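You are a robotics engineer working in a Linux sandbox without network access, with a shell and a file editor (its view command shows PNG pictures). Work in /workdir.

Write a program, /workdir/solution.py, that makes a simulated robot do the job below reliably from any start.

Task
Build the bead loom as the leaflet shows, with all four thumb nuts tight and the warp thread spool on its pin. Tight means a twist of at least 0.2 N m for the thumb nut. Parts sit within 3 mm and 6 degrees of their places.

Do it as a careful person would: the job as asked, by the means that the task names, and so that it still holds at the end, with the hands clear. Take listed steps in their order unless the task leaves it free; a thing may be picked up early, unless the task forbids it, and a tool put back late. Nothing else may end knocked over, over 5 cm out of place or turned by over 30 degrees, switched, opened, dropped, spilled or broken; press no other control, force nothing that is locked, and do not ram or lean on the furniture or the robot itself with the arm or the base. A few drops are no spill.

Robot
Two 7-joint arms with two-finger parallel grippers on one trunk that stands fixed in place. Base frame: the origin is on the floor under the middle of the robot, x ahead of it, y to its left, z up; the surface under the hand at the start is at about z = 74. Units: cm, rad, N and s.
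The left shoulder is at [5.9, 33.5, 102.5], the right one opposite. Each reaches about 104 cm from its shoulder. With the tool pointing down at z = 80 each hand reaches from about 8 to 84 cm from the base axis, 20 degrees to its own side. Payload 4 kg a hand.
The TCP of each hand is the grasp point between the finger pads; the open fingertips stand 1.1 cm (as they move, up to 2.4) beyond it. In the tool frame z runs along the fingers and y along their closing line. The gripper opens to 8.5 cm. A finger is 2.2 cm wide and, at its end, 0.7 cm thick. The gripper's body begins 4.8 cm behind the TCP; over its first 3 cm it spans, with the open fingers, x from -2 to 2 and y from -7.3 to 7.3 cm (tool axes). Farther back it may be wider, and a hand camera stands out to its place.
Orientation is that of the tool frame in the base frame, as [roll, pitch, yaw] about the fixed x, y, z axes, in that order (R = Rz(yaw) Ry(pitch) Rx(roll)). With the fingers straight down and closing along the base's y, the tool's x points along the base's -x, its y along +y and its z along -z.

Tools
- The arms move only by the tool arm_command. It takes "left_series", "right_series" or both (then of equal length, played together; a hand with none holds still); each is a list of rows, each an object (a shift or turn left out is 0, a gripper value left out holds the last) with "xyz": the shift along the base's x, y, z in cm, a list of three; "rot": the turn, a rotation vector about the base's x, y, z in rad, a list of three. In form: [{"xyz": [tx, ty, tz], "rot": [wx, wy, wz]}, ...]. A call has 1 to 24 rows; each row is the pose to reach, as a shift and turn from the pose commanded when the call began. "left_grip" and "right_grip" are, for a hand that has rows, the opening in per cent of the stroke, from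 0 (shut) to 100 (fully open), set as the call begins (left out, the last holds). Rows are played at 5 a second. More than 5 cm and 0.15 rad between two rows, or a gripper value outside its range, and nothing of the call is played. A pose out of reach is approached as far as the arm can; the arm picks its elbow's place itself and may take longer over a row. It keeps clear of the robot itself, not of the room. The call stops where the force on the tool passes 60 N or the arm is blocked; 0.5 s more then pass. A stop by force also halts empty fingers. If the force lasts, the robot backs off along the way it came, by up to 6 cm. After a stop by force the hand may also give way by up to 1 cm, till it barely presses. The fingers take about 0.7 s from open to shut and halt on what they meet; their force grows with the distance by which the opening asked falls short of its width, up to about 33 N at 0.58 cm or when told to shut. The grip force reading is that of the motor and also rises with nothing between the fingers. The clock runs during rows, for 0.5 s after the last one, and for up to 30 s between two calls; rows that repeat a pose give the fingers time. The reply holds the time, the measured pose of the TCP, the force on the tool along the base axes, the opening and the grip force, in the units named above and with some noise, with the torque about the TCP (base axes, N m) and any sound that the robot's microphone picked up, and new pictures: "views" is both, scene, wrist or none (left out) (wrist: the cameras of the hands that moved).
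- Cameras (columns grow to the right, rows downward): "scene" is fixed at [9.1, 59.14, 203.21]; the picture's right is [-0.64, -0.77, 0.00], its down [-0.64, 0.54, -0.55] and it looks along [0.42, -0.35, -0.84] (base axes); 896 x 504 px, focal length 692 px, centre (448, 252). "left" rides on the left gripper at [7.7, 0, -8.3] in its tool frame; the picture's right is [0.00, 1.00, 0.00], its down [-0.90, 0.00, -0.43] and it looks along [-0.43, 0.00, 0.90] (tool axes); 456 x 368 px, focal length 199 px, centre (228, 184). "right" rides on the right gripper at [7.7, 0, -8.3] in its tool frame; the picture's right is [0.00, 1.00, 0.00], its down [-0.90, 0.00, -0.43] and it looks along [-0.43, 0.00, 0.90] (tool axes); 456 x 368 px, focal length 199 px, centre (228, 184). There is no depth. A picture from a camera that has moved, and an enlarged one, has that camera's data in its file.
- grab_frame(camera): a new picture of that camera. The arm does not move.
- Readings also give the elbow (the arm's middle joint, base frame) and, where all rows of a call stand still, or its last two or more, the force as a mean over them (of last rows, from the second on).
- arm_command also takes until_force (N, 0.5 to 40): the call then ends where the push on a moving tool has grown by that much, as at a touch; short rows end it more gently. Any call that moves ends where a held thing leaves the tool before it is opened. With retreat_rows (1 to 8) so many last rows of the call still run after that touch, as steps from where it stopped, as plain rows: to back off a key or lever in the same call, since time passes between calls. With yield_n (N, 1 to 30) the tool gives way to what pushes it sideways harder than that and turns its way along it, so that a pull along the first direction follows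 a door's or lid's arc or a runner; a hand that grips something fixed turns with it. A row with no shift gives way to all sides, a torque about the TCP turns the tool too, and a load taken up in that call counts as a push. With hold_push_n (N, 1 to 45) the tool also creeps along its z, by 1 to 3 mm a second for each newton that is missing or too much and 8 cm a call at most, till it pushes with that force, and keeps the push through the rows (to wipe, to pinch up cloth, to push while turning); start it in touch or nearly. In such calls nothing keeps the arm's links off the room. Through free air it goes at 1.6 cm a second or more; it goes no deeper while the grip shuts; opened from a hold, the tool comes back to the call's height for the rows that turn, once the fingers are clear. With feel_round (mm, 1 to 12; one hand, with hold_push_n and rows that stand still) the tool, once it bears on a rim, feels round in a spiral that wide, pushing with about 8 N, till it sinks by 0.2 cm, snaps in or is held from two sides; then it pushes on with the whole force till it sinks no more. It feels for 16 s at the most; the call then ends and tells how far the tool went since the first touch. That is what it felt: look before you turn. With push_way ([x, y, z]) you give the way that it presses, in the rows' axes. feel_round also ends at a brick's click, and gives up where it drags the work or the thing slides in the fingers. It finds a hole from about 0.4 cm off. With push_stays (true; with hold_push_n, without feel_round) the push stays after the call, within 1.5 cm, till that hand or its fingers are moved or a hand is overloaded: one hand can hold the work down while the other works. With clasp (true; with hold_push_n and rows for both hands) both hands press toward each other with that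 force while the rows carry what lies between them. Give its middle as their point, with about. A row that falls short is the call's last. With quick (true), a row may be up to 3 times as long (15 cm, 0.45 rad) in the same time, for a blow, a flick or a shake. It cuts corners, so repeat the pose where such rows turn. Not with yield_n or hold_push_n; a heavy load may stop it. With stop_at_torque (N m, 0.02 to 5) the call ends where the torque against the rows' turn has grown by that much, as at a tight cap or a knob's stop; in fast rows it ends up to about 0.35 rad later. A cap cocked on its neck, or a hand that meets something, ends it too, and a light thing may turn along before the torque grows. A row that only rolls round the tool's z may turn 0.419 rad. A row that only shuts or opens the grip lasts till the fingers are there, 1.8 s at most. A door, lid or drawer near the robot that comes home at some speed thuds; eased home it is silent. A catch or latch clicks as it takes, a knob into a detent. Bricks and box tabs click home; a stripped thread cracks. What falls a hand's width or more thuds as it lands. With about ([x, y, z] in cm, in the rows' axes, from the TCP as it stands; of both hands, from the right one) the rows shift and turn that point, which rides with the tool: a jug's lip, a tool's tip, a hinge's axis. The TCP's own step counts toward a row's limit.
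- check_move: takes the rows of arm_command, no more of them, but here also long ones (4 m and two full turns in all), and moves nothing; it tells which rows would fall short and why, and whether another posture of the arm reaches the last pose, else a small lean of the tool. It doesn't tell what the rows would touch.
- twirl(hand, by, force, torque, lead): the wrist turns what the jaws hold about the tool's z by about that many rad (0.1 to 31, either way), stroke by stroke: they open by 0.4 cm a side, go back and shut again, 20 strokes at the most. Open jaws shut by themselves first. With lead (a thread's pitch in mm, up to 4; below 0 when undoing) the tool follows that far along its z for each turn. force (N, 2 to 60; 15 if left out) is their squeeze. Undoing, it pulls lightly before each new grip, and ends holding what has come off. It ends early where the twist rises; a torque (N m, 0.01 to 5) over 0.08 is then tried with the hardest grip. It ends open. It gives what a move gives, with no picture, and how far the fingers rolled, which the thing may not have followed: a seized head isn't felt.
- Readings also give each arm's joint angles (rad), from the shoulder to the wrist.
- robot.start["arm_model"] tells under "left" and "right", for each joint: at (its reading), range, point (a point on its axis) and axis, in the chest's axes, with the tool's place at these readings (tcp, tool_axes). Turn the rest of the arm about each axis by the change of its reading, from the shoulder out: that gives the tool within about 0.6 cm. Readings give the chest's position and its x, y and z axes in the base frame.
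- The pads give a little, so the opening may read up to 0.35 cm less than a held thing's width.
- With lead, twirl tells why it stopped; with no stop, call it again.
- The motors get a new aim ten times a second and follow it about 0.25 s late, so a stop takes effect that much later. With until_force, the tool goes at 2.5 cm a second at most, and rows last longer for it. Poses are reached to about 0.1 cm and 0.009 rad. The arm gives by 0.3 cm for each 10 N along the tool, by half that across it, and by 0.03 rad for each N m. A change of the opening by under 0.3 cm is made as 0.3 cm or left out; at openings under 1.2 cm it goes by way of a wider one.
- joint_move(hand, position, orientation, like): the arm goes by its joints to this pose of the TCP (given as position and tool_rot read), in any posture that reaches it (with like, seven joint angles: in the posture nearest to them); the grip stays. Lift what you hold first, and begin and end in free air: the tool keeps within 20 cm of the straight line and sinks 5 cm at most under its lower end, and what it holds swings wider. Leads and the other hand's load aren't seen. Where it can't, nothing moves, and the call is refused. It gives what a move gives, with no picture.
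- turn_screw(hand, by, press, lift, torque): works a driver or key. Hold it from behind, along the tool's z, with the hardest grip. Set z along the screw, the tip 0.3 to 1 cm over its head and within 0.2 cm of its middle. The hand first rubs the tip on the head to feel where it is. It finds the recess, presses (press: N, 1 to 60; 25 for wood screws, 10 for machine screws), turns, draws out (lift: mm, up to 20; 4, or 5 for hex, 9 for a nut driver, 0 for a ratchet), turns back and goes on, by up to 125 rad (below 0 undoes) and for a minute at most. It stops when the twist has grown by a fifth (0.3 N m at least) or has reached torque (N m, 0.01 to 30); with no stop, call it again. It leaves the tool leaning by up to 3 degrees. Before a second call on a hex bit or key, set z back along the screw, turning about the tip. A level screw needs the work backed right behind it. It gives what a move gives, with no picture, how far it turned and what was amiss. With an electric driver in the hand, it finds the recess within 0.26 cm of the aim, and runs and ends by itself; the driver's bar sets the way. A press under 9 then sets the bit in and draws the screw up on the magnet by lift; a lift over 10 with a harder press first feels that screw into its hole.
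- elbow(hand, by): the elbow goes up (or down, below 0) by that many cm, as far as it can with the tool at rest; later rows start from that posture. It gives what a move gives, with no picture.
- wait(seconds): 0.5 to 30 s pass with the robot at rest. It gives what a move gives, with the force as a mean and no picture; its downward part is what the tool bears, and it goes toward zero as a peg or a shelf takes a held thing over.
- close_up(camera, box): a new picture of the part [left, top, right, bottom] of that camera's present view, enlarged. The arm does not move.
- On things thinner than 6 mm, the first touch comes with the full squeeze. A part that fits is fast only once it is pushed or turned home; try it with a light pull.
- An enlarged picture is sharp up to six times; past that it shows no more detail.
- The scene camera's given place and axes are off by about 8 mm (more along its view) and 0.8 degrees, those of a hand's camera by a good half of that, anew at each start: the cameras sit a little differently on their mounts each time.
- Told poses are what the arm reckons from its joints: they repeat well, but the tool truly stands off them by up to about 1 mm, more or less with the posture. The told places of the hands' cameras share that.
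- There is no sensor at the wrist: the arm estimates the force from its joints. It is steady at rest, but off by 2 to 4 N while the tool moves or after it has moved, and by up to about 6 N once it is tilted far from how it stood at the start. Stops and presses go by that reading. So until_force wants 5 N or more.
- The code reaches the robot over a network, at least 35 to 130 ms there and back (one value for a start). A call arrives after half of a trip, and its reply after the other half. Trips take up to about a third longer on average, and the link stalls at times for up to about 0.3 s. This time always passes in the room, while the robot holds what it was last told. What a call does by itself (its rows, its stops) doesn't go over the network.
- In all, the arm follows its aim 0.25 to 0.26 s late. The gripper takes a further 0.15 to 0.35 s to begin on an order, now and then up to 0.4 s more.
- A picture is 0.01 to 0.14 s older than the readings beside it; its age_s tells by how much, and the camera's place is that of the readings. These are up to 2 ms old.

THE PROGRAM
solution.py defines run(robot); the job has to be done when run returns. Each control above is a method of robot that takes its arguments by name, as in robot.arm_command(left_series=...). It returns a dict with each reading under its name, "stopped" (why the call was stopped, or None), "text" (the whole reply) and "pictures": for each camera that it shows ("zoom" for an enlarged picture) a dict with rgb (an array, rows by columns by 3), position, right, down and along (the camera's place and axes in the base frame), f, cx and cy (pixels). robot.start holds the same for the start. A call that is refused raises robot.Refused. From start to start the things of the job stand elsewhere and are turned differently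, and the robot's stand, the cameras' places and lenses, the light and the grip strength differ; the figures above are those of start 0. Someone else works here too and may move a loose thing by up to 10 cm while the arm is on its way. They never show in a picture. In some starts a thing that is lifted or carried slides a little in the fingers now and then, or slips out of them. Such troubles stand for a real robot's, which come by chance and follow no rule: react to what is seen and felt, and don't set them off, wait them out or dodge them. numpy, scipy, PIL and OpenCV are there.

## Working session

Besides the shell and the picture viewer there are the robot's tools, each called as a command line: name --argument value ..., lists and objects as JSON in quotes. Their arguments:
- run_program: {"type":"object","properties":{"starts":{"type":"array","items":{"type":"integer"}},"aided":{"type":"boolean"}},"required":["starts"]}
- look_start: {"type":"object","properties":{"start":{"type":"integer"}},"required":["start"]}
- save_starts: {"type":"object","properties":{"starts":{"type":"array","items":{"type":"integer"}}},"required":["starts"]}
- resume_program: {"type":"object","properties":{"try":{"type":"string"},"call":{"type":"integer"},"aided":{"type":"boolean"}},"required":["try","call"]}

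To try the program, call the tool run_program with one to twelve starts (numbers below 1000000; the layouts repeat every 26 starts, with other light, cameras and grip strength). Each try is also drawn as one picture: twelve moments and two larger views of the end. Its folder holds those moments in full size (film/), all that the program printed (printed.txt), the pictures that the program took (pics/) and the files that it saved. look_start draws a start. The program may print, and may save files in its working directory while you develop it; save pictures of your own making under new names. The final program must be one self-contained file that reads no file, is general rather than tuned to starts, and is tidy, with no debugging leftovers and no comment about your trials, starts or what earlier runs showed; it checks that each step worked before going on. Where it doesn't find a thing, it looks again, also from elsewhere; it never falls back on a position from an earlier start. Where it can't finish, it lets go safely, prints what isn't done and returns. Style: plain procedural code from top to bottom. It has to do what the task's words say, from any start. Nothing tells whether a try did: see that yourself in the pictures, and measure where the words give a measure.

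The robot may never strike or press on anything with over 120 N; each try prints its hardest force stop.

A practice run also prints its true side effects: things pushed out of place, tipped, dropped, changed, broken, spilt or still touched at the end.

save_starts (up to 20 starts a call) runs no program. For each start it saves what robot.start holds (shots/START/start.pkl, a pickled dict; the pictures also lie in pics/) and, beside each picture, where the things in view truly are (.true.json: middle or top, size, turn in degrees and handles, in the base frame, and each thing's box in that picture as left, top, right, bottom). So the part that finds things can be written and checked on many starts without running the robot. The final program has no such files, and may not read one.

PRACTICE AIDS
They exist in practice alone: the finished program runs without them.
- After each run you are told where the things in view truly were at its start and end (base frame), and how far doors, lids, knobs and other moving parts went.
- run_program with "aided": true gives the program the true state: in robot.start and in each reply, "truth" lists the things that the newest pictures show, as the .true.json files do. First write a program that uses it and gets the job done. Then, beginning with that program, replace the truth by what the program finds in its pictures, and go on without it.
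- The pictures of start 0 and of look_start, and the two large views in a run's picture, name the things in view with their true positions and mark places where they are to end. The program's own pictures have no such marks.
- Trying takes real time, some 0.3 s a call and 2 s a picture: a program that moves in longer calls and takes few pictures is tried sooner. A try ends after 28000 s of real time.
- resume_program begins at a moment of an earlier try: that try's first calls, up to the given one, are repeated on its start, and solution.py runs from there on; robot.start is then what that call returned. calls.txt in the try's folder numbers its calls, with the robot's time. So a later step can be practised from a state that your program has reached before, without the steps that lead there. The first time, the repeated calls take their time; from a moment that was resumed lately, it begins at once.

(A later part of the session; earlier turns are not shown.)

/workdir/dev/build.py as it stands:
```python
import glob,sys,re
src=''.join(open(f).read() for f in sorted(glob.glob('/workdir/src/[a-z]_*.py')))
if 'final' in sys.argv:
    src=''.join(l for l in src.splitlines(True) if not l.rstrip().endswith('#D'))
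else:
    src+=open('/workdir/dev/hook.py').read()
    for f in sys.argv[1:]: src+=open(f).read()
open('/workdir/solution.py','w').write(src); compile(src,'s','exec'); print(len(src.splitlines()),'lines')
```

run_program --starts '[1029,1039,1040,1041,1042,1043,1044,1045,1046,1047,1048,1049]' --aided true

```text
start 1029: the program ran to its end; ended at 1514 s after 438 calls; force stops 0; side effects: none; picture: runs/033_start1029/film.png
truly, at the start (base frame, cm): loom base middle [63.5, -0.3, 77.9], turned -103.0 degrees; loom side middle [57.3, 53.7, 76.0], turned 161.0 degrees; loom top rail middle [58.7, 23.6, 74.6], turned -4.0 degrees; warp roller middle [79.4, -30.3, 75.3], turned 80.0 degrees; spring bridge middle [54.0, -23.9, 75.7], turned 87.0 degrees; loom side middle [57.5, 42.7, 76.0], turned 2.0 degrees; loom top rail middle [66.4, 35.7, 74.6], turned -9.0 degrees; warp roller middle [65.3, -29.8, 75.3], turned -174.0 degrees; spring bridge middle [48.7, -39.0, 75.7], turned 40.0 degrees; warp thread spool middle [57.4, -40.4, 76.6], turned -106.0 degrees; thumb nut middle [48.5, 7.8, 74.8], turned 61.0 degrees; thumb nut middle [59.5, 28.7, 74.8], turned 172.0 degrees; thumb nut middle [46.7, -5.7, 74.8], turned 179.0 degrees; thumb nut middle [46.1, -15.0, 74.8], turned -118.0 degrees
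truly, at the end (base frame, cm): loom base middle [63.6, -0.2, 77.9], turned -104.0 degrees; loom side middle [59.9, 3.6, 77.8], turned 76.0 degrees; loom top rail middle [68.6, 1.5, 80.4], turned -104.0 degrees; warp roller middle [61.4, -9.5, 79.3], turned 76.0 degrees; spring bridge middle [66.5, 11.5, 80.3], turned 76.0 degrees; loom side middle [68.7, 1.5, 77.8], turned -104.0 degrees; loom top rail middle [59.9, 3.6, 80.4], turned -104.0 degrees; warp roller middle [67.1, 14.7, 79.3], turned -104.0 degrees; spring bridge middle [62.1, -6.3, 80.3], turned 76.0 degrees; warp thread spool middle [60.1, -14.9, 78.4], turned -69.0 degrees; thumb nut middle [69.7, 5.8, 81.8], turned 154.0 degrees; thumb nut middle [60.9, 7.9, 81.8], turned -123.0 degrees; thumb nut middle [67.5, -2.9, 81.8], turned -103.0 degrees; thumb nut middle [58.8, -0.8, 81.8], turned -30.0 degrees
The loom is built.

start 1039: the program ran to its end; ended at 2201 s after 677 calls; force stops 0; side effects: none; picture: runs/033_start1039/film.png
truly, at the start (base frame, cm): loom base middle [45.9, -12.3, 77.9], turned -94.0 degrees; loom side middle [39.6, 19.3, 76.0], turned 154.0 degrees; loom top rail middle [61.1, -4.3, 74.6], turned -79.0 degrees; warp roller middle [66.8, -33.3, 75.3], turned -106.0 degrees; spring bridge middle [32.3, -37.0, 75.7], turned -122.0 degrees; loom side middle [54.1, 31.0, 76.0], turned 4.0 degrees; loom top rail middle [46.1, 37.9, 74.6], turned -176.0 degrees; warp roller middle [49.8, -51.1, 75.3], turned -131.0 degrees; spring bridge middle [31.7, -11.7, 75.7], turned -129.0 degrees; warp thread spool middle [52.3, -40.5, 76.6], turned 115.0 degrees; thumb nut middle [61.4, 14.4, 74.8], turned -67.0 degrees; thumb nut middle [45.1, -38.7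, 74.8], turned 49.0 degrees; thumb nut middle [34.5, -24.6, 74.8], turned -155.0 degrees; thumb nut middle [31.3, -49.7, 74.8], turned -176.0 degrees; loom leaflet middle [80.1, -0.4, 87.3], turned -87.0 degrees
truly, at the end (base frame, cm): loom base middle [46.0, -12.1, 77.9], turned -94.0 degrees; loom side middle [41.7, -9.0, 77.8], turned 86.0 degrees; loom top rail middle [50.7, -9.6, 80.4], turned -94.0 degrees; warp roller middle [47.1, 3.1, 79.3], turned -94.0 degrees; spring bridge middle [45.6, -18.5, 80.3], turned -94.0 degrees; loom side middle [50.6, -9.6, 77.8], turned -94.0 degrees; loom top rail middle [41.8, -9.0, 80.4], turned 86.0 degrees; warp roller middle [45.4, -21.8, 79.3], turned -94.0 degrees; spring bridge middle [46.9, -0.1, 80.3], turned -94.0 degrees; warp thread spool middle [45.0, -27.3, 78.4], turned 130.0 degrees; thumb nut middle [41.4, -13.5, 81.8], turned 138.0 degrees; thumb nut middle [51.0, -5.2, 81.8], turned 177.0 degrees; thumb nut middle [50.3, -14.2, 81.8], turned -73.0 degrees; thumb nut middle [42.0, -4.5, 81.8], turned -32.0 degrees
The loom is built.

start 1040: the program ran to its end; ended at 1878 s after 574 calls; force stops 0; side effects: none; picture: runs/033_start1040/film.png
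truly, at the start (base frame, cm): loom base middle [65.6, 1.3, 77.9], turned -85.0 degrees; loom side middle [63.3, 36.5, 76.0], turned 0.0 degrees; loom top rail middle [64.3, 24.1, 74.6], turned 177.0 degrees; warp roller middle [80.4, -1.4, 75.3], turned -176.0 degrees; spring bridge middle [54.2, -42.2, 75.7], turned -25.0 degrees; loom side middle [78.6, 47.3, 76.0], turned -166.0 degrees; loom top rail middle [73.9, 31.1, 74.6], turned 173.0 degrees; warp roller middle [66.2, -30.9, 75.3], turned 15.0 degrees; spring bridge middle [46.9, -20.5, 75.7], turned 11.0 degrees; warp thread spool middle [73.8, -24.2, 76.6], turned -24.0 degrees; thumb nut middle [49.5, 8.8, 74.8], turned -166.0 degrees; thumb nut middle [81.8, 12.6, 74.8], turned -27.0 degrees; thumb nut middle [52.9, 18.9, 74.8], turned 171.0 degrees; thumb nut middle [51.7, -11.3, 74.8], turned 74.0 degrees
truly, at the end (base frame, cm): loom base middle [62.3, 1.4, 77.9], turned -89.0 degrees; loom side middle [66.8, 4.3, 77.8], turned -89.0 degrees; loom top rail middle [66.8, 4.3, 80.4], turned 91.0 degrees; warp roller middle [62.1, 16.8, 79.3], turned -89.0 degrees; spring bridge middle [62.1, 13.5, 80.3], turned -89.0 degrees; loom side middle [57.8, 4.2, 77.8], turned 91.0 degrees; loom top rail middle [57.8, 4.2, 80.4], turned 91.0 degrees; warp roller middle [62.8, -8.2, 79.3], turned 91.0 degrees; spring bridge middle [62.6, -4.9, 80.3], turned -89.0 degrees; warp thread spool middle [62.7, -13.8, 78.4], turned -20.0 degrees; thumb nut middle [66.6, 8.8, 81.8], turned -72.0 degrees; thumb nut middle [57.6, 8.6, 81.8], turned 26.0 degrees; thumb nut middle [57.8, -0.4, 81.8], turned -121.0 degrees; thumb nut middle [66.8, -0.2, 81.8], turned 145.0 degrees
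The loom is built.

start 1041: the program ran to its end; ended at 2056 s after 599 calls; force stops 0; side effects: none; picture: runs/033_start1041/film.png
truly, at the start (base frame, cm): loom base middle [62.8, 9.9, 77.9], turned -93.0 degrees; loom side middle [60.9, 44.8, 76.0], turned -2.0 degrees; loom top rail middle [68.3, 33.7, 74.6], turned 2.0 degrees; warp roller middle [76.0, -16.6, 75.3], turned 126.0 degrees; spring bridge middle [74.7, -37.5, 75.7], turned -67.0 degrees; loom side middle [65.0, 57.9, 76.0], turned 171.0 degrees; loom top rail middle [65.6, 38.5, 74.6], turned 1.0 degrees; warp roller middle [77.3, -1.7, 75.3], turned 156.0 degrees; spring bridge middle [60.7, -18.4, 75.7], turned -59.0 degrees; warp thread spool middle [49.4, -16.7, 76.6], turned -20.0 degrees; thumb nut middle [48.5, 24.8, 74.8], turned -58.0 degrees; thumb nut middle [76.4, 16.4, 74.8], turned -85.0 degrees; thumb nut middle [81.8, 12.0, 74.8], turned 160.0 degrees; thumb nut middle [49.3, 13.1, 74.8], turned -26.0 degrees
truly, at the end (base frame, cm): loom base middle [63.1, 10.2, 77.9], turned -94.0 degrees; loom side middle [67.9, 12.7, 77.8], turned -94.0 degrees; loom top rail middle [67.8, 12.7, 80.4], turned -94.0 degrees; warp roller middle [64.4, 25.5, 79.3], turned 86.0 degrees; spring bridge middle [64.1, 22.2, 80.3], turned -94.0 degrees; loom side middle [58.9, 13.3, 77.8], turned 86.0 degrees; loom top rail middle [58.9, 13.3, 80.4], turned -94.0 degrees; warp roller middle [62.7, 0.6, 79.3], turned 86.0 degrees; spring bridge middle [62.8, 3.9, 80.3], turned -94.0 degrees; warp thread spool middle [62.1, -4.9, 78.4], turned -8.0 degrees; thumb nut middle [67.5, 8.1, 81.8], turned 5.0 degrees; thumb nut middle [59.1, 17.7, 81.8], turned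 -20.0 degrees; thumb nut middle [58.5, 8.7, 81.8], turned -134.0 degrees; thumb nut middle [68.1, 17.1, 81.8], turned 66.0 degrees
The loom is built.

start 1042: the program ran to its end; ended at 2111 s after 590 calls; force stops 0; side effects: none; picture: runs/033_start1042/film.png
truly, at the start (base frame, cm): loom base middle [66.7, 5.7, 77.9], turned -90.0 degrees; loom side middle [68.8, 40.8, 76.0], turned 4.0 degrees; loom top rail middle [69.2, 28.6, 74.6], turned 5.0 degrees; warp roller middle [78.3, -9.5, 75.3], turned 162.0 degrees; spring bridge middle [63.4, -22.4, 75.7], turned -45.0 degrees; loom side middle [67.4, 51.9, 76.0], turned -173.0 degrees; loom top rail middle [70.7, 34.3, 74.6], turned 179.0 degrees; warp roller middle [79.8, 12.3, 75.3], turned -152.0 degrees; spring bridge middle [52.2, -29.5, 75.7], turned -155.0 degrees; warp thread spool middle [69.0, -38.6, 76.6], turned 75.0 degrees; thumb nut middle [48.7, -13.3, 74.8], turned -115.0 degrees; thumb nut middle [51.1, 9.3, 74.8], turned 115.0 degrees; thumb nut middle [49.2, 15.6, 74.8], turned -63.0 degrees; thumb nut middle [50.6, -4.1, 74.8], turned 68.0 degrees
truly, at the end (base frame, cm): loom base middle [64.6, 6.1, 77.9], turned -93.0 degrees; loom side middle [69.2, 8.7, 77.8], turned -93.0 degrees; loom top rail middle [69.2, 8.7, 80.4], turned -93.0 degrees; warp roller middle [64.3, -3.6, 79.3], turned 87.0 degrees; spring bridge middle [64.3, -0.3, 80.3], turned -93.0 degrees; loom side middle [60.2, 9.1, 77.8], turned 88.0 degrees; loom top rail middle [60.2, 9.1, 80.4], turned 87.0 degrees; warp roller middle [65.2, 21.3, 79.3], turned -92.0 degrees; spring bridge middle [65.1, 18.0, 80.3], turned -92.0 degrees; warp thread spool middle [63.9, -9.0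, 78.4], turned 106.0 degrees; thumb nut middle [60.0, 4.6, 81.8], turned -28.0 degrees; thumb nut middle [69.4, 13.1, 81.8], turned -146.0 degrees; thumb nut middle [69.0, 4.1, 81.8], turned 2.0 degrees; thumb nut middle [60.4, 13.5, 81.8], turned 178.0 degrees
The loom is built.

start 1043: the program ran to its end; ended at 1866 s after 524 calls; force stops 0; side effects: none; picture: runs/033_start1043/film.png
truly, at the start (base frame, cm): loom base middle [56.2, 2.5, 77.9], turned -92.0 degrees; loom side middle [65.3, 37.9, 76.0], turned 5.0 degrees; loom top rail middle [54.6, 32.7, 74.6], turned -179.0 degrees; warp roller middle [74.7, -31.7, 75.3], turned -142.0 degrees; spring bridge middle [40.9, -24.3, 75.7], turned 151.0 degrees; loom side middle [51.0, 46.9, 76.0], turned -165.0 degrees; loom top rail middle [51.1, 26.9, 74.6], turned 2.0 degrees; warp roller middle [57.8, -37.4, 75.3], turned -175.0 degrees; spring bridge middle [42.2, -13.1, 75.7], turned 114.0 degrees; warp thread spool middle [63.3, -25.0, 76.6], turned -179.0 degrees; thumb nut middle [69.6, 9.3, 74.8], turned 27.0 degrees; thumb nut middle [66.8, 2.1, 74.8], turned -51.0 degrees; thumb nut middle [45.8, 12.7, 74.8], turned 103.0 degrees; thumb nut middle [48.6, -19.9, 74.8], turned -148.0 degrees; loom leaflet middle [84.8, 8.5, 87.3], turned -91.0 degrees
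truly, at the end (base frame, cm): loom base middle [56.4, 2.9, 77.9], turned -92.0 degrees; loom side middle [61.0, 5.6, 77.8], turned -92.0 degrees; loom top rail middle [52.0, 5.9, 80.4], turned 88.0 degrees; warp roller middle [57.1, 18.2, 79.3], turned -92.0 degrees; spring bridge middle [56.3, -3.4, 80.3], turned 88.0 degrees; loom side middle [52.1, 5.9, 77.8], turned 88.0 degrees; loom top rail middle [61.0, 5.5, 80.4], turned -92.0 degrees; warp roller middle [56.3, -6.8, 79.3], turned -92.0 degrees; spring bridge middle [57.0, 14.9, 80.3], turned 88.0 degrees; warp thread spool middle [55.9, -12.3, 78.4], turned -160.0 degrees; thumb nut middle [52.2, 10.3, 81.8], turned 120.0 degrees; thumb nut middle [51.8, 1.3, 81.8], turned 14.0 degrees; thumb nut middle [61.2, 10.0, 81.8], turned -164.0 degrees; thumb nut middle [60.8, 1.0, 81.8], turned -56.0 degrees
The loom is built.

start 1044: the program ran to its end; ended at 2600 s after 758 calls; force stops 0; side effects: none; picture: runs/033_start1044/film.png
truly, at the start (base frame, cm): loom base middle [69.0, 9.1, 77.9], turned -94.0 degrees; loom side middle [70.3, 40.8, 76.0], turned 1.0 degrees; loom top rail middle [84.2, 9.0, 74.6], turned 90.0 degrees; warp roller middle [75.0, -20.9, 75.3], turned -110.0 degrees; spring bridge middle [58.2, -19.3, 75.7], turned -55.0 degrees; loom side middle [71.6, 55.3, 76.0], turned -34.0 degrees; loom top rail middle [75.2, 34.1, 74.6], turned -12.0 degrees; warp roller middle [73.2, -36.6, 75.3], turned 66.0 degrees; spring bridge middle [60.6, -27.1, 75.7], turned 81.0 degrees; warp thread spool middle [61.2, -36.4, 76.6], turned -110.0 degrees; thumb nut middle [55.7, 6.1, 74.8], turned -56.0 degrees; thumb nut middle [78.6, -13.4, 74.8], turned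 23.0 degrees; thumb nut middle [54.6, 17.1, 74.8], turned -123.0 degrees; thumb nut middle [56.0, -6.8, 74.8], turned 28.0 degrees
truly, at the end (base frame, cm): loom base middle [66.5, 10.1, 77.9], turned -98.0 degrees; loom side middle [71.3, 12.3, 77.8], turned -98.0 degrees; loom top rail middle [62.4, 13.5, 80.4], turned 82.0 degrees; warp roller middle [68.7, 25.3, 79.3], turned -98.0 degrees; spring bridge middle [65.6, 3.8, 80.3], turned -98.0 degrees; loom side middle [62.4, 13.5, 77.8], turned -98.0 degrees; loom top rail middle [71.2, 12.3, 80.4], turned -98.0 degrees; warp roller middle [65.1, 0.5, 79.3], turned 82.0 degrees; spring bridge middle [68.2, 22.0, 80.3], turned 82.0 degrees; warp thread spool middle [64.4, -5.0, 78.4], turned -87.0 degrees; thumb nut middle [70.7, 7.7, 81.8], turned 25.0 degrees; thumb nut middle [61.8, 9.0, 81.8], turned 146.0 degrees; thumb nut middle [71.9, 16.7, 81.8], turned -30.0 degrees; thumb nut middle [63.0, 17.9, 81.8], turned 105.0 degrees
The loom is built.

start 1045: the program ran to its end; ended at 1979 s after 594 calls; force stops 0; side effects: none; picture: runs/033_start1045/film.png
truly, at the start (base frame, cm): loom base middle [65.5, 8.5, 77.9], turned -86.0 degrees; loom side middle [76.8, 42.6, 76.0], turned 11.0 degrees; loom top rail middle [64.1, 33.7, 74.6], turned 172.0 degrees; warp roller middle [64.4, -33.8, 75.3], turned 21.0 degrees; spring bridge middle [62.5, -16.3, 75.7], turned 79.0 degrees; loom side middle [69.2, 50.1, 76.0], turned 1.0 degrees; loom top rail middle [61.2, 55.7, 74.6], turned 8.0 degrees; warp roller middle [84.3, -27.9, 75.3], turned -169.0 degrees; spring bridge middle [78.6, -2.5, 75.7], turned -22.0 degrees; warp thread spool middle [51.3, -5.5,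 76.6], turned 85.0 degrees; thumb nut middle [78.1, 8.1, 74.8], turned 21.0 degrees; thumb nut middle [58.6, -22.0, 74.8], turned -73.0 degrees; thumb nut middle [53.1, -26.8, 74.8], turned 172.0 degrees; thumb nut middle [53.8, 9.0, 74.8], turned -28.0 degrees
truly, at the end (base frame, cm): loom base middle [65.6, 8.8, 77.9], turned -86.0 degrees; loom side middle [60.9, 11.4, 77.8], turned -86.0 degrees; loom top rail middle [69.9, 12.0, 80.4], turned 94.0 degrees; warp roller middle [66.3, -0.8, 79.3], turned 94.0 degrees; spring bridge middle [66.1, 2.5, 80.3], turned 94.0 degrees; loom side middle [69.9, 12.0, 77.8], turned -86.0 degrees; loom top rail middle [60.9, 11.4, 80.4], turned -86.0 degrees; warp roller middle [64.7, 24.2, 79.3], turned 94.0 degrees; spring bridge middle [64.9, 20.9, 80.3], turned -86.0 degrees; warp thread spool middle [66.6, -6.3, 78.4], turned 76.0 degrees; thumb nut middle [60.6, 15.8, 81.8], turned 118.0 degrees; thumb nut middle [69.6, 16.4, 81.8], turned 31.0 degrees; thumb nut middle [61.2, 6.8, 81.8], turned -76.0 degrees; thumb nut middle [70.2, 7.4, 81.8], turned 47.0 degrees
The loom is built.

start 1046: the program ran to its end; ended at 2287 s after 781 calls; force stops 0; side effects: none; picture: runs/033_start1046/film.png
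truly, at the start (base frame, cm): loom base middle [70.3, 7.7, 77.9], turned -89.0 degrees; loom side middle [75.5, 47.4, 76.0], turned 11.0 degrees; loom top rail middle [75.9, 31.3, 74.6], turned -173.0 degrees; warp roller middle [89.8, -7.8, 75.3], turned -174.0 degrees; spring bridge middle [82.0, -27.1, 75.7], turned 22.0 degrees; loom side middle [71.2, 57.5, 76.0], turned -15.0 degrees; loom top rail middle [68.1, 38.9, 74.6], turned 176.0 degrees; warp roller middle [71.5, -27.4, 75.3], turned 142.0 degrees; spring bridge middle [60.5, -27.3, 75.7], turned -136.0 degrees; warp thread spool middle [56.8, -17.7, 76.6], turned -168.0 degrees; thumb nut middle [82.7, 1.0, 74.8], turned 69.0 degrees; thumb nut middle [59.8, 23.0, 74.8], turned 154.0 degrees; thumb nut middle [75.5, -16.8, 74.8], turned -110.0 degrees; thumb nut middle [55.8, 7.3, 74.8], turned 131.0 degrees
truly, at the end (base frame, cm): loom base middle [65.4, 8.0, 77.9], turned -93.0 degrees; loom side middle [70.2, 10.6, 77.8], turned -94.0 degrees; loom top rail middle [70.2, 10.6, 80.4], turned 87.0 degrees; warp roller middle [65.0, -1.6, 79.3], turned -94.0 degrees; spring bridge middle [65.2, 1.7, 80.3], turned 87.0 degrees; loom side middle [61.2, 11.1, 77.8], turned -93.0 degrees; loom top rail middle [61.2, 11.1, 80.4], turned 87.0 degrees; warp roller middle [66.4, 23.3, 79.3], turned 87.0 degrees; spring bridge middle [66.3, 20.0, 80.3], turned -94.0 degrees; warp thread spool middle [64.6, -7.1, 78.4], turned -144.0 degrees; thumb nut middle [60.8, 6.5, 81.8], turned 168.0 degrees; thumb nut middle [69.8, 6.0, 81.8], turned -172.0 degrees; thumb nut middle [61.4, 15.5, 81.8], turned -30.0 degrees; thumb nut middle [70.4, 15.0, 81.8], turned -157.0 degrees
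The loom is built.

start 1047: the program ran to its end; ended at 2267 s after 645 calls; force stops 0; side effects: none; picture: runs/033_start1047/film.png
truly, at the start (base frame, cm): loom base middle [66.2, 2.3, 77.9], turned 96.0 degrees; loom side middle [62.8, 34.7, 76.0], turned -1.0 degrees; loom top rail middle [65.2, 23.5, 74.6], turned 0.0 degrees; warp roller middle [75.0, -26.9, 75.3], turned -81.0 degrees; spring bridge middle [53.0, -29.3, 75.7], turned -119.0 degrees; loom side middle [61.7, 48.9, 76.0], turned -33.0 degrees; loom top rail middle [63.6, 29.3, 74.6], turned -1.0 degrees; warp roller middle [83.5, -32.7, 75.3], turned 90.0 degrees; spring bridge middle [49.9, -11.3, 75.7], turned -124.0 degrees; warp thread spool middle [63.1, -43.7, 76.6], turned 121.0 degrees; thumb nut middle [80.5, 3.3, 74.8], turned 176.0 degrees; thumb nut middle [52.3, -0.2, 74.8], turned 64.0 degrees; thumb nut middle [54.6, 13.6, 74.8], turned -166.0 degrees; thumb nut middle [49.6, 18.7, 74.8], turned 141.0 degrees
truly, at the end (base frame, cm): loom base middle [64.2, 2.1, 77.9], turned 98.0 degrees; loom side middle [69.2, 0.0, 77.8], turned -82.0 degrees; loom top rail middle [69.2, 0.0, 80.4], turned -82.0 degrees; warp roller middle [66.2, -13.1, 79.3], turned -82.0 degrees; spring bridge middle [63.3, 8.4, 80.3], turned -82.0 degrees; loom side middle [60.2, -1.3, 77.8], turned -82.0 degrees; loom top rail middle [60.2, -1.3, 80.4], turned -82.0 degrees; warp roller middle [62.8, 11.7, 79.3], turned 98.0 degrees; spring bridge middle [65.8, -9.8, 80.3], turned -82.0 degrees; warp thread spool middle [62.2, 17.2, 78.4], turned -176.0 degrees; thumb nut middle [59.5, 3.2, 81.8], turned -116.0 degrees; thumb nut middle [69.7, -4.4, 81.8],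 turned 136.0 degrees; thumb nut middle [68.5, 4.5, 81.8], turned -79.0 degrees; thumb nut middle [60.8, -5.7, 81.8], turned -153.0 degrees
The loom is built.

start 1048: the program ran to its end; ended at 1985 s after 634 calls; force stops 0; side effects: none; picture: runs/033_start1048/film.png
truly, at the start (base frame, cm): loom base middle [72.6, -1.7, 77.9], turned -78.0 degrees; loom side middle [64.8, 49.8, 76.0], turned 1.0 degrees; loom top rail middle [62.8, 21.3, 74.6], turned -2.0 degrees; warp roller middle [68.9, -29.6, 75.3], turned -97.0 degrees; spring bridge middle [58.0, -44.6, 75.7], turned 54.0 degrees; loom side middle [71.3, 41.8, 76.0], turned 6.0 degrees; loom top rail middle [62.6, 27.9, 74.6], turned 2.0 degrees; warp roller middle [90.0, -37.1, 75.3], turned 114.0 degrees; spring bridge middle [52.4, -36.6, 75.7], turned 71.0 degrees; warp thread spool middle [51.7, -26.4, 76.6], turned -82.0 degrees; thumb nut middle [50.7, 35.4, 74.8], turned -91.0 degrees; thumb nut middle [70.9, 34.5, 74.8], turned 150.0 degrees; thumb nut middle [57.6, 0.5, 74.8], turned -164.0 degrees; thumb nut middle [58.1, 5.4, 74.8], turned -159.0 degrees
truly, at the end (base frame, cm): loom base middle [64.2, -2.0, 77.9], turned -88.0 degrees; loom side middle [59.6, 0.7, 77.8], turned -88.0 degrees; loom top rail middle [68.6, 0.9, 80.4], turned -88.0 degrees; warp roller middle [64.5, -11.6, 79.3], turned -88.0 degrees; spring bridge middle [63.9, 10.0, 80.3], turned 92.0 degrees; loom side middle [68.6, 0.9, 77.8], turned -88.0 degrees; loom top rail middle [59.6, 0.7, 80.4], turned -88.0 degrees; warp roller middle [63.9, 13.3, 79.3], turned 91.0 degrees; spring bridge middle [64.4, -8.4, 80.3], turned 92.0 degrees; warp thread spool middle [64.7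, -17.1, 78.4], turned -83.0 degrees; thumb nut middle [59.7, -3.9, 81.8], turned -48.0 degrees; thumb nut middle [68.4, 5.4, 81.8], turned -157.0 degrees; thumb nut middle [68.7, -3.6, 81.8], turned -85.0 degrees; thumb nut middle [59.4, 5.1, 81.8], turned -96.0 degrees
The loom is built.

start 1049: the program ran to its end; ended at 2190 s after 620 calls; force stops 0; side effects: none; picture: runs/033_start1049/film.png
truly, at the start (base frame, cm): loom base middle [53.8, 3.1, 77.9], turned -90.0 degrees; loom side middle [50.7, 45.1, 76.0], turned 2.0 degrees; loom top rail middle [52.8, 27.2, 74.6], turned -6.0 degrees; warp roller middle [70.8, -35.6, 75.3], turned 80.0 degrees; spring bridge middle [44.2, -39.1, 75.7], turned -84.0 degrees; loom side middle [47.1, 56.7, 76.0], turned -166.0 degrees; loom top rail middle [55.6, 38.2, 74.6], turned -5.0 degrees; warp roller middle [65.1, -19.3, 75.3], turned 167.0 degrees; spring bridge middle [45.2, -21.4, 75.7], turned 131.0 degrees; warp thread spool middle [42.2, -7.7, 76.6], turned 102.0 degrees; thumb nut middle [43.5, 16.1, 74.8], turned 170.0 degrees; thumb nut middle [36.0, 3.4, 74.8], turned -55.0 degrees; thumb nut middle [65.3, 15.7, 74.8], turned -26.0 degrees; thumb nut middle [42.3, -2.2, 74.8], turned 104.0 degrees
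truly, at the end (base frame, cm): loom base middle [53.9, 3.4, 77.9], turned -91.0 degrees; loom side middle [58.5, 6.2, 77.8], turned -91.0 degrees; loom top rail middle [58.5, 6.2, 80.4], turned -91.0 degrees; warp roller middle [53.9, -6.2, 79.3], turned 90.0 degrees; spring bridge middle [54.0, -2.9, 80.3], turned -91.0 degrees; loom side middle [49.5, 6.3, 77.8], turned 89.0 degrees; loom top rail middle [49.5, 6.3, 80.4], turned -91.0 degrees; warp roller middle [54.3, 18.7, 79.3], turned 89.0 degrees; spring bridge middle [54.2, 15.5, 80.3], turned -91.0 degrees; warp thread spool middle [53.8, -11.7, 78.4], turned 92.0 degrees; thumb nut middle [49.5, 10.7, 81.8], turned -132.0 degrees; thumb nut middle [49.4, 1.8, 81.8], turned 38.0 degrees; thumb nut middle [58.5, 10.6, 81.8], turned 51.0 degrees; thumb nut middle [58.4, 1.6, 81.8], turned 172.0 degrees
The loom is built.
```

```bash
cd /workdir && cp -r src src_033 && for d in runs/033*; do echo "== $d $(tail -1 $d/log.txt)"; grep -h "Trying again\|SLID\|SOUND\|While clear\|third look\|short" $d/log.txt | cut -c1-170; done; grep -n "found\|rests\|lies\|seen nut\|look" runs/033_start1029/log.txt
```

```text
== runs/033_start1029 [438 1514] cpu 48
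== runs/033_start1039 [677 2201] cpu 68
[240 464] Trying again: the nut has slipped out of the fingers.
[396 1203]    SOUND ['heard: thud']
[397 1205] Trying again: the nut has slipped out of the fingers.
[460 1342] Trying again: the nut has slipped out of the fingers.
== runs/033_start1040 [574 1878] cpu 50
[396 1151] Trying again: the fingers didn't get hold of the nut.
== runs/033_start1041 [599 2056] cpu 49
== runs/033_start1042 [590 2111] cpu 48
== runs/033_start1043 [524 1866] cpu 47
== runs/033_start1044 [758 2600] cpu 58
[565 1930] Trying again: the nut has slipped out of the fingers.
== runs/033_start1045 [594 1979] cpu 53
[251 476] Trying again: the fingers didn't get hold of the nut.
[484 1559] Trying again: there is no room to take the nut.
== runs/033_start1046 [781 2286] cpu 72
[243 491] Trying again: the bridge has slipped out of the fingers.
[305 615]    SOUND ['heard: thud']
[306 617] Trying again: the bridge has slipped out of the fingers.
[389 785] Trying again: the bridge has slipped out of the fingers.
[462 912] Trying again: the rail has slipped out of the fingers.
== runs/033_start1047 [645 2267] cpu 49
== runs/033_start1048 [634 1985] cpu 62
[211 419] Trying again: the bridge has slipped out of the fingers.
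[359 870] Trying again: the nut has slipped out of the fingers.
[494 1508] Trying again: the nut has slipped out of the fingers.
[523 1574] Trying again: the nut has slipped out of the fingers.
== runs/033_start1049 [620 2190] cpu 53
[55 150] Trying again: the side has slipped out of the fingers.
[148 324] Trying again: the fingers didn't get hold of the roller.
3:[24 56]    found [('side', 0.97), ('side', 0.91), ('rail', 0.98), ('rail', 0.97), ('roller', 0.97), ('roller', 0.95), ('bridge', 0.91), ('bridge', 0.83), ('spool', 0.66), ('nut', 0.87), ('nut', 0.79), ('nut', 0.65)] [82. -5.]
6:[43 121]    found nut [59.5  28.75 74.8 ] 1.00 0
7:[55 151]    lies nut {0: 0.9, 0.92: 0.89, 1.57: 0.83, 3.14: 0.56}
8:[55 151]    rests nut [59.51  28.667 74.8  ] 0.90 0 -0.17
112:[235 451]    seen nut True 0.86 [48.364  7.862 74.8  ] [-0.028  0.002 -0.   ]
132:[279 709]    seen nut True 0.88 [46.589 -5.726 74.8  ] [-0.031 -0.022 -0.   ]
152:[324 967]    seen nut True 0.80 [59.479 28.673 74.8  ] [ 0.007  0.056 -0.   ]
172:[368 1217]    seen nut True 0.75 [ 46.021 -15.075  74.8  ] [-0.012  0.007 -0.   ]
```

```bash
cd /workdir && python3 dev/build.py final && cp solution.py solution_final_033.py && grep -n "#D\|open(\|pickle\|truth\|print(" solution.py; awk 'length>120' solution.py | wc -l; python3 -m pyflakes solution.py 2>&1 | head; sed -n 1,60p solution.py
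```

```text
1979 lines
1653:                print(f"While clearing the hand: {trouble}.")
1938:                    print(f"Trying again: {trouble}.")
1976:            print(f"The hand stays where it is: {trouble}.")
1979:    print(f"The loom isn't finished: {'; '.join(undone)}." if undone else "The loom is built.")
0
python3.13: No module named pyflakes
"""Builds the bead loom: sides, rollers, bridges, top rails, thumb nuts, spool.

Lengths are in cm and angles in rad. A pose is a 4 x 4 matrix in the robot's base frame.
The parts are found by fitting their outlines to the pictures of the hand cameras.
"""
from functools import lru_cache
from itertools import product

import cv2
import numpy as np
from scipy import ndimage
from scipy.linalg import block_diag
from scipy.spatial.transform import Rotation

# ---------------------------------------------------------------- poses

UP = np.array([0.0, 0.0, 1.0])


def make_pose(position=(0, 0, 0), turn=(0, 0, 0)):
    """A pose from a position and a rotation vector."""
    pose = np.eye(4)
    pose[:3, :3] = Rotation.from_rotvec(np.array(turn, float)).as_matrix()
    pose[:3, 3] = position
    return pose


def inverse(pose):
    return np.linalg.inv(pose)


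def apply(pose, points):
    return np.asarray(points, float) @ pose[:3, :3].T + pose[:3, 3]


def turn_of(pose):
    return Rotation.from_matrix(pose[:3, :3]).as_rotvec()


def yaw_of(pose):
    return np.arctan2(pose[1, 0], pose[0, 0])


def mean_pose(poses):
    mean = np.mean(poses, 0)
    return make_pose(mean[:3, 3], turn_of(mean))


def shifted(pose, shift):
    return make_pose(shift) @ pose


def norm(vector):
    return np.linalg.norm(vector, axis=-1)


def wrap(angle, period=2 * np.pi):
    return (angle + period / 2) % period - period / 2
```

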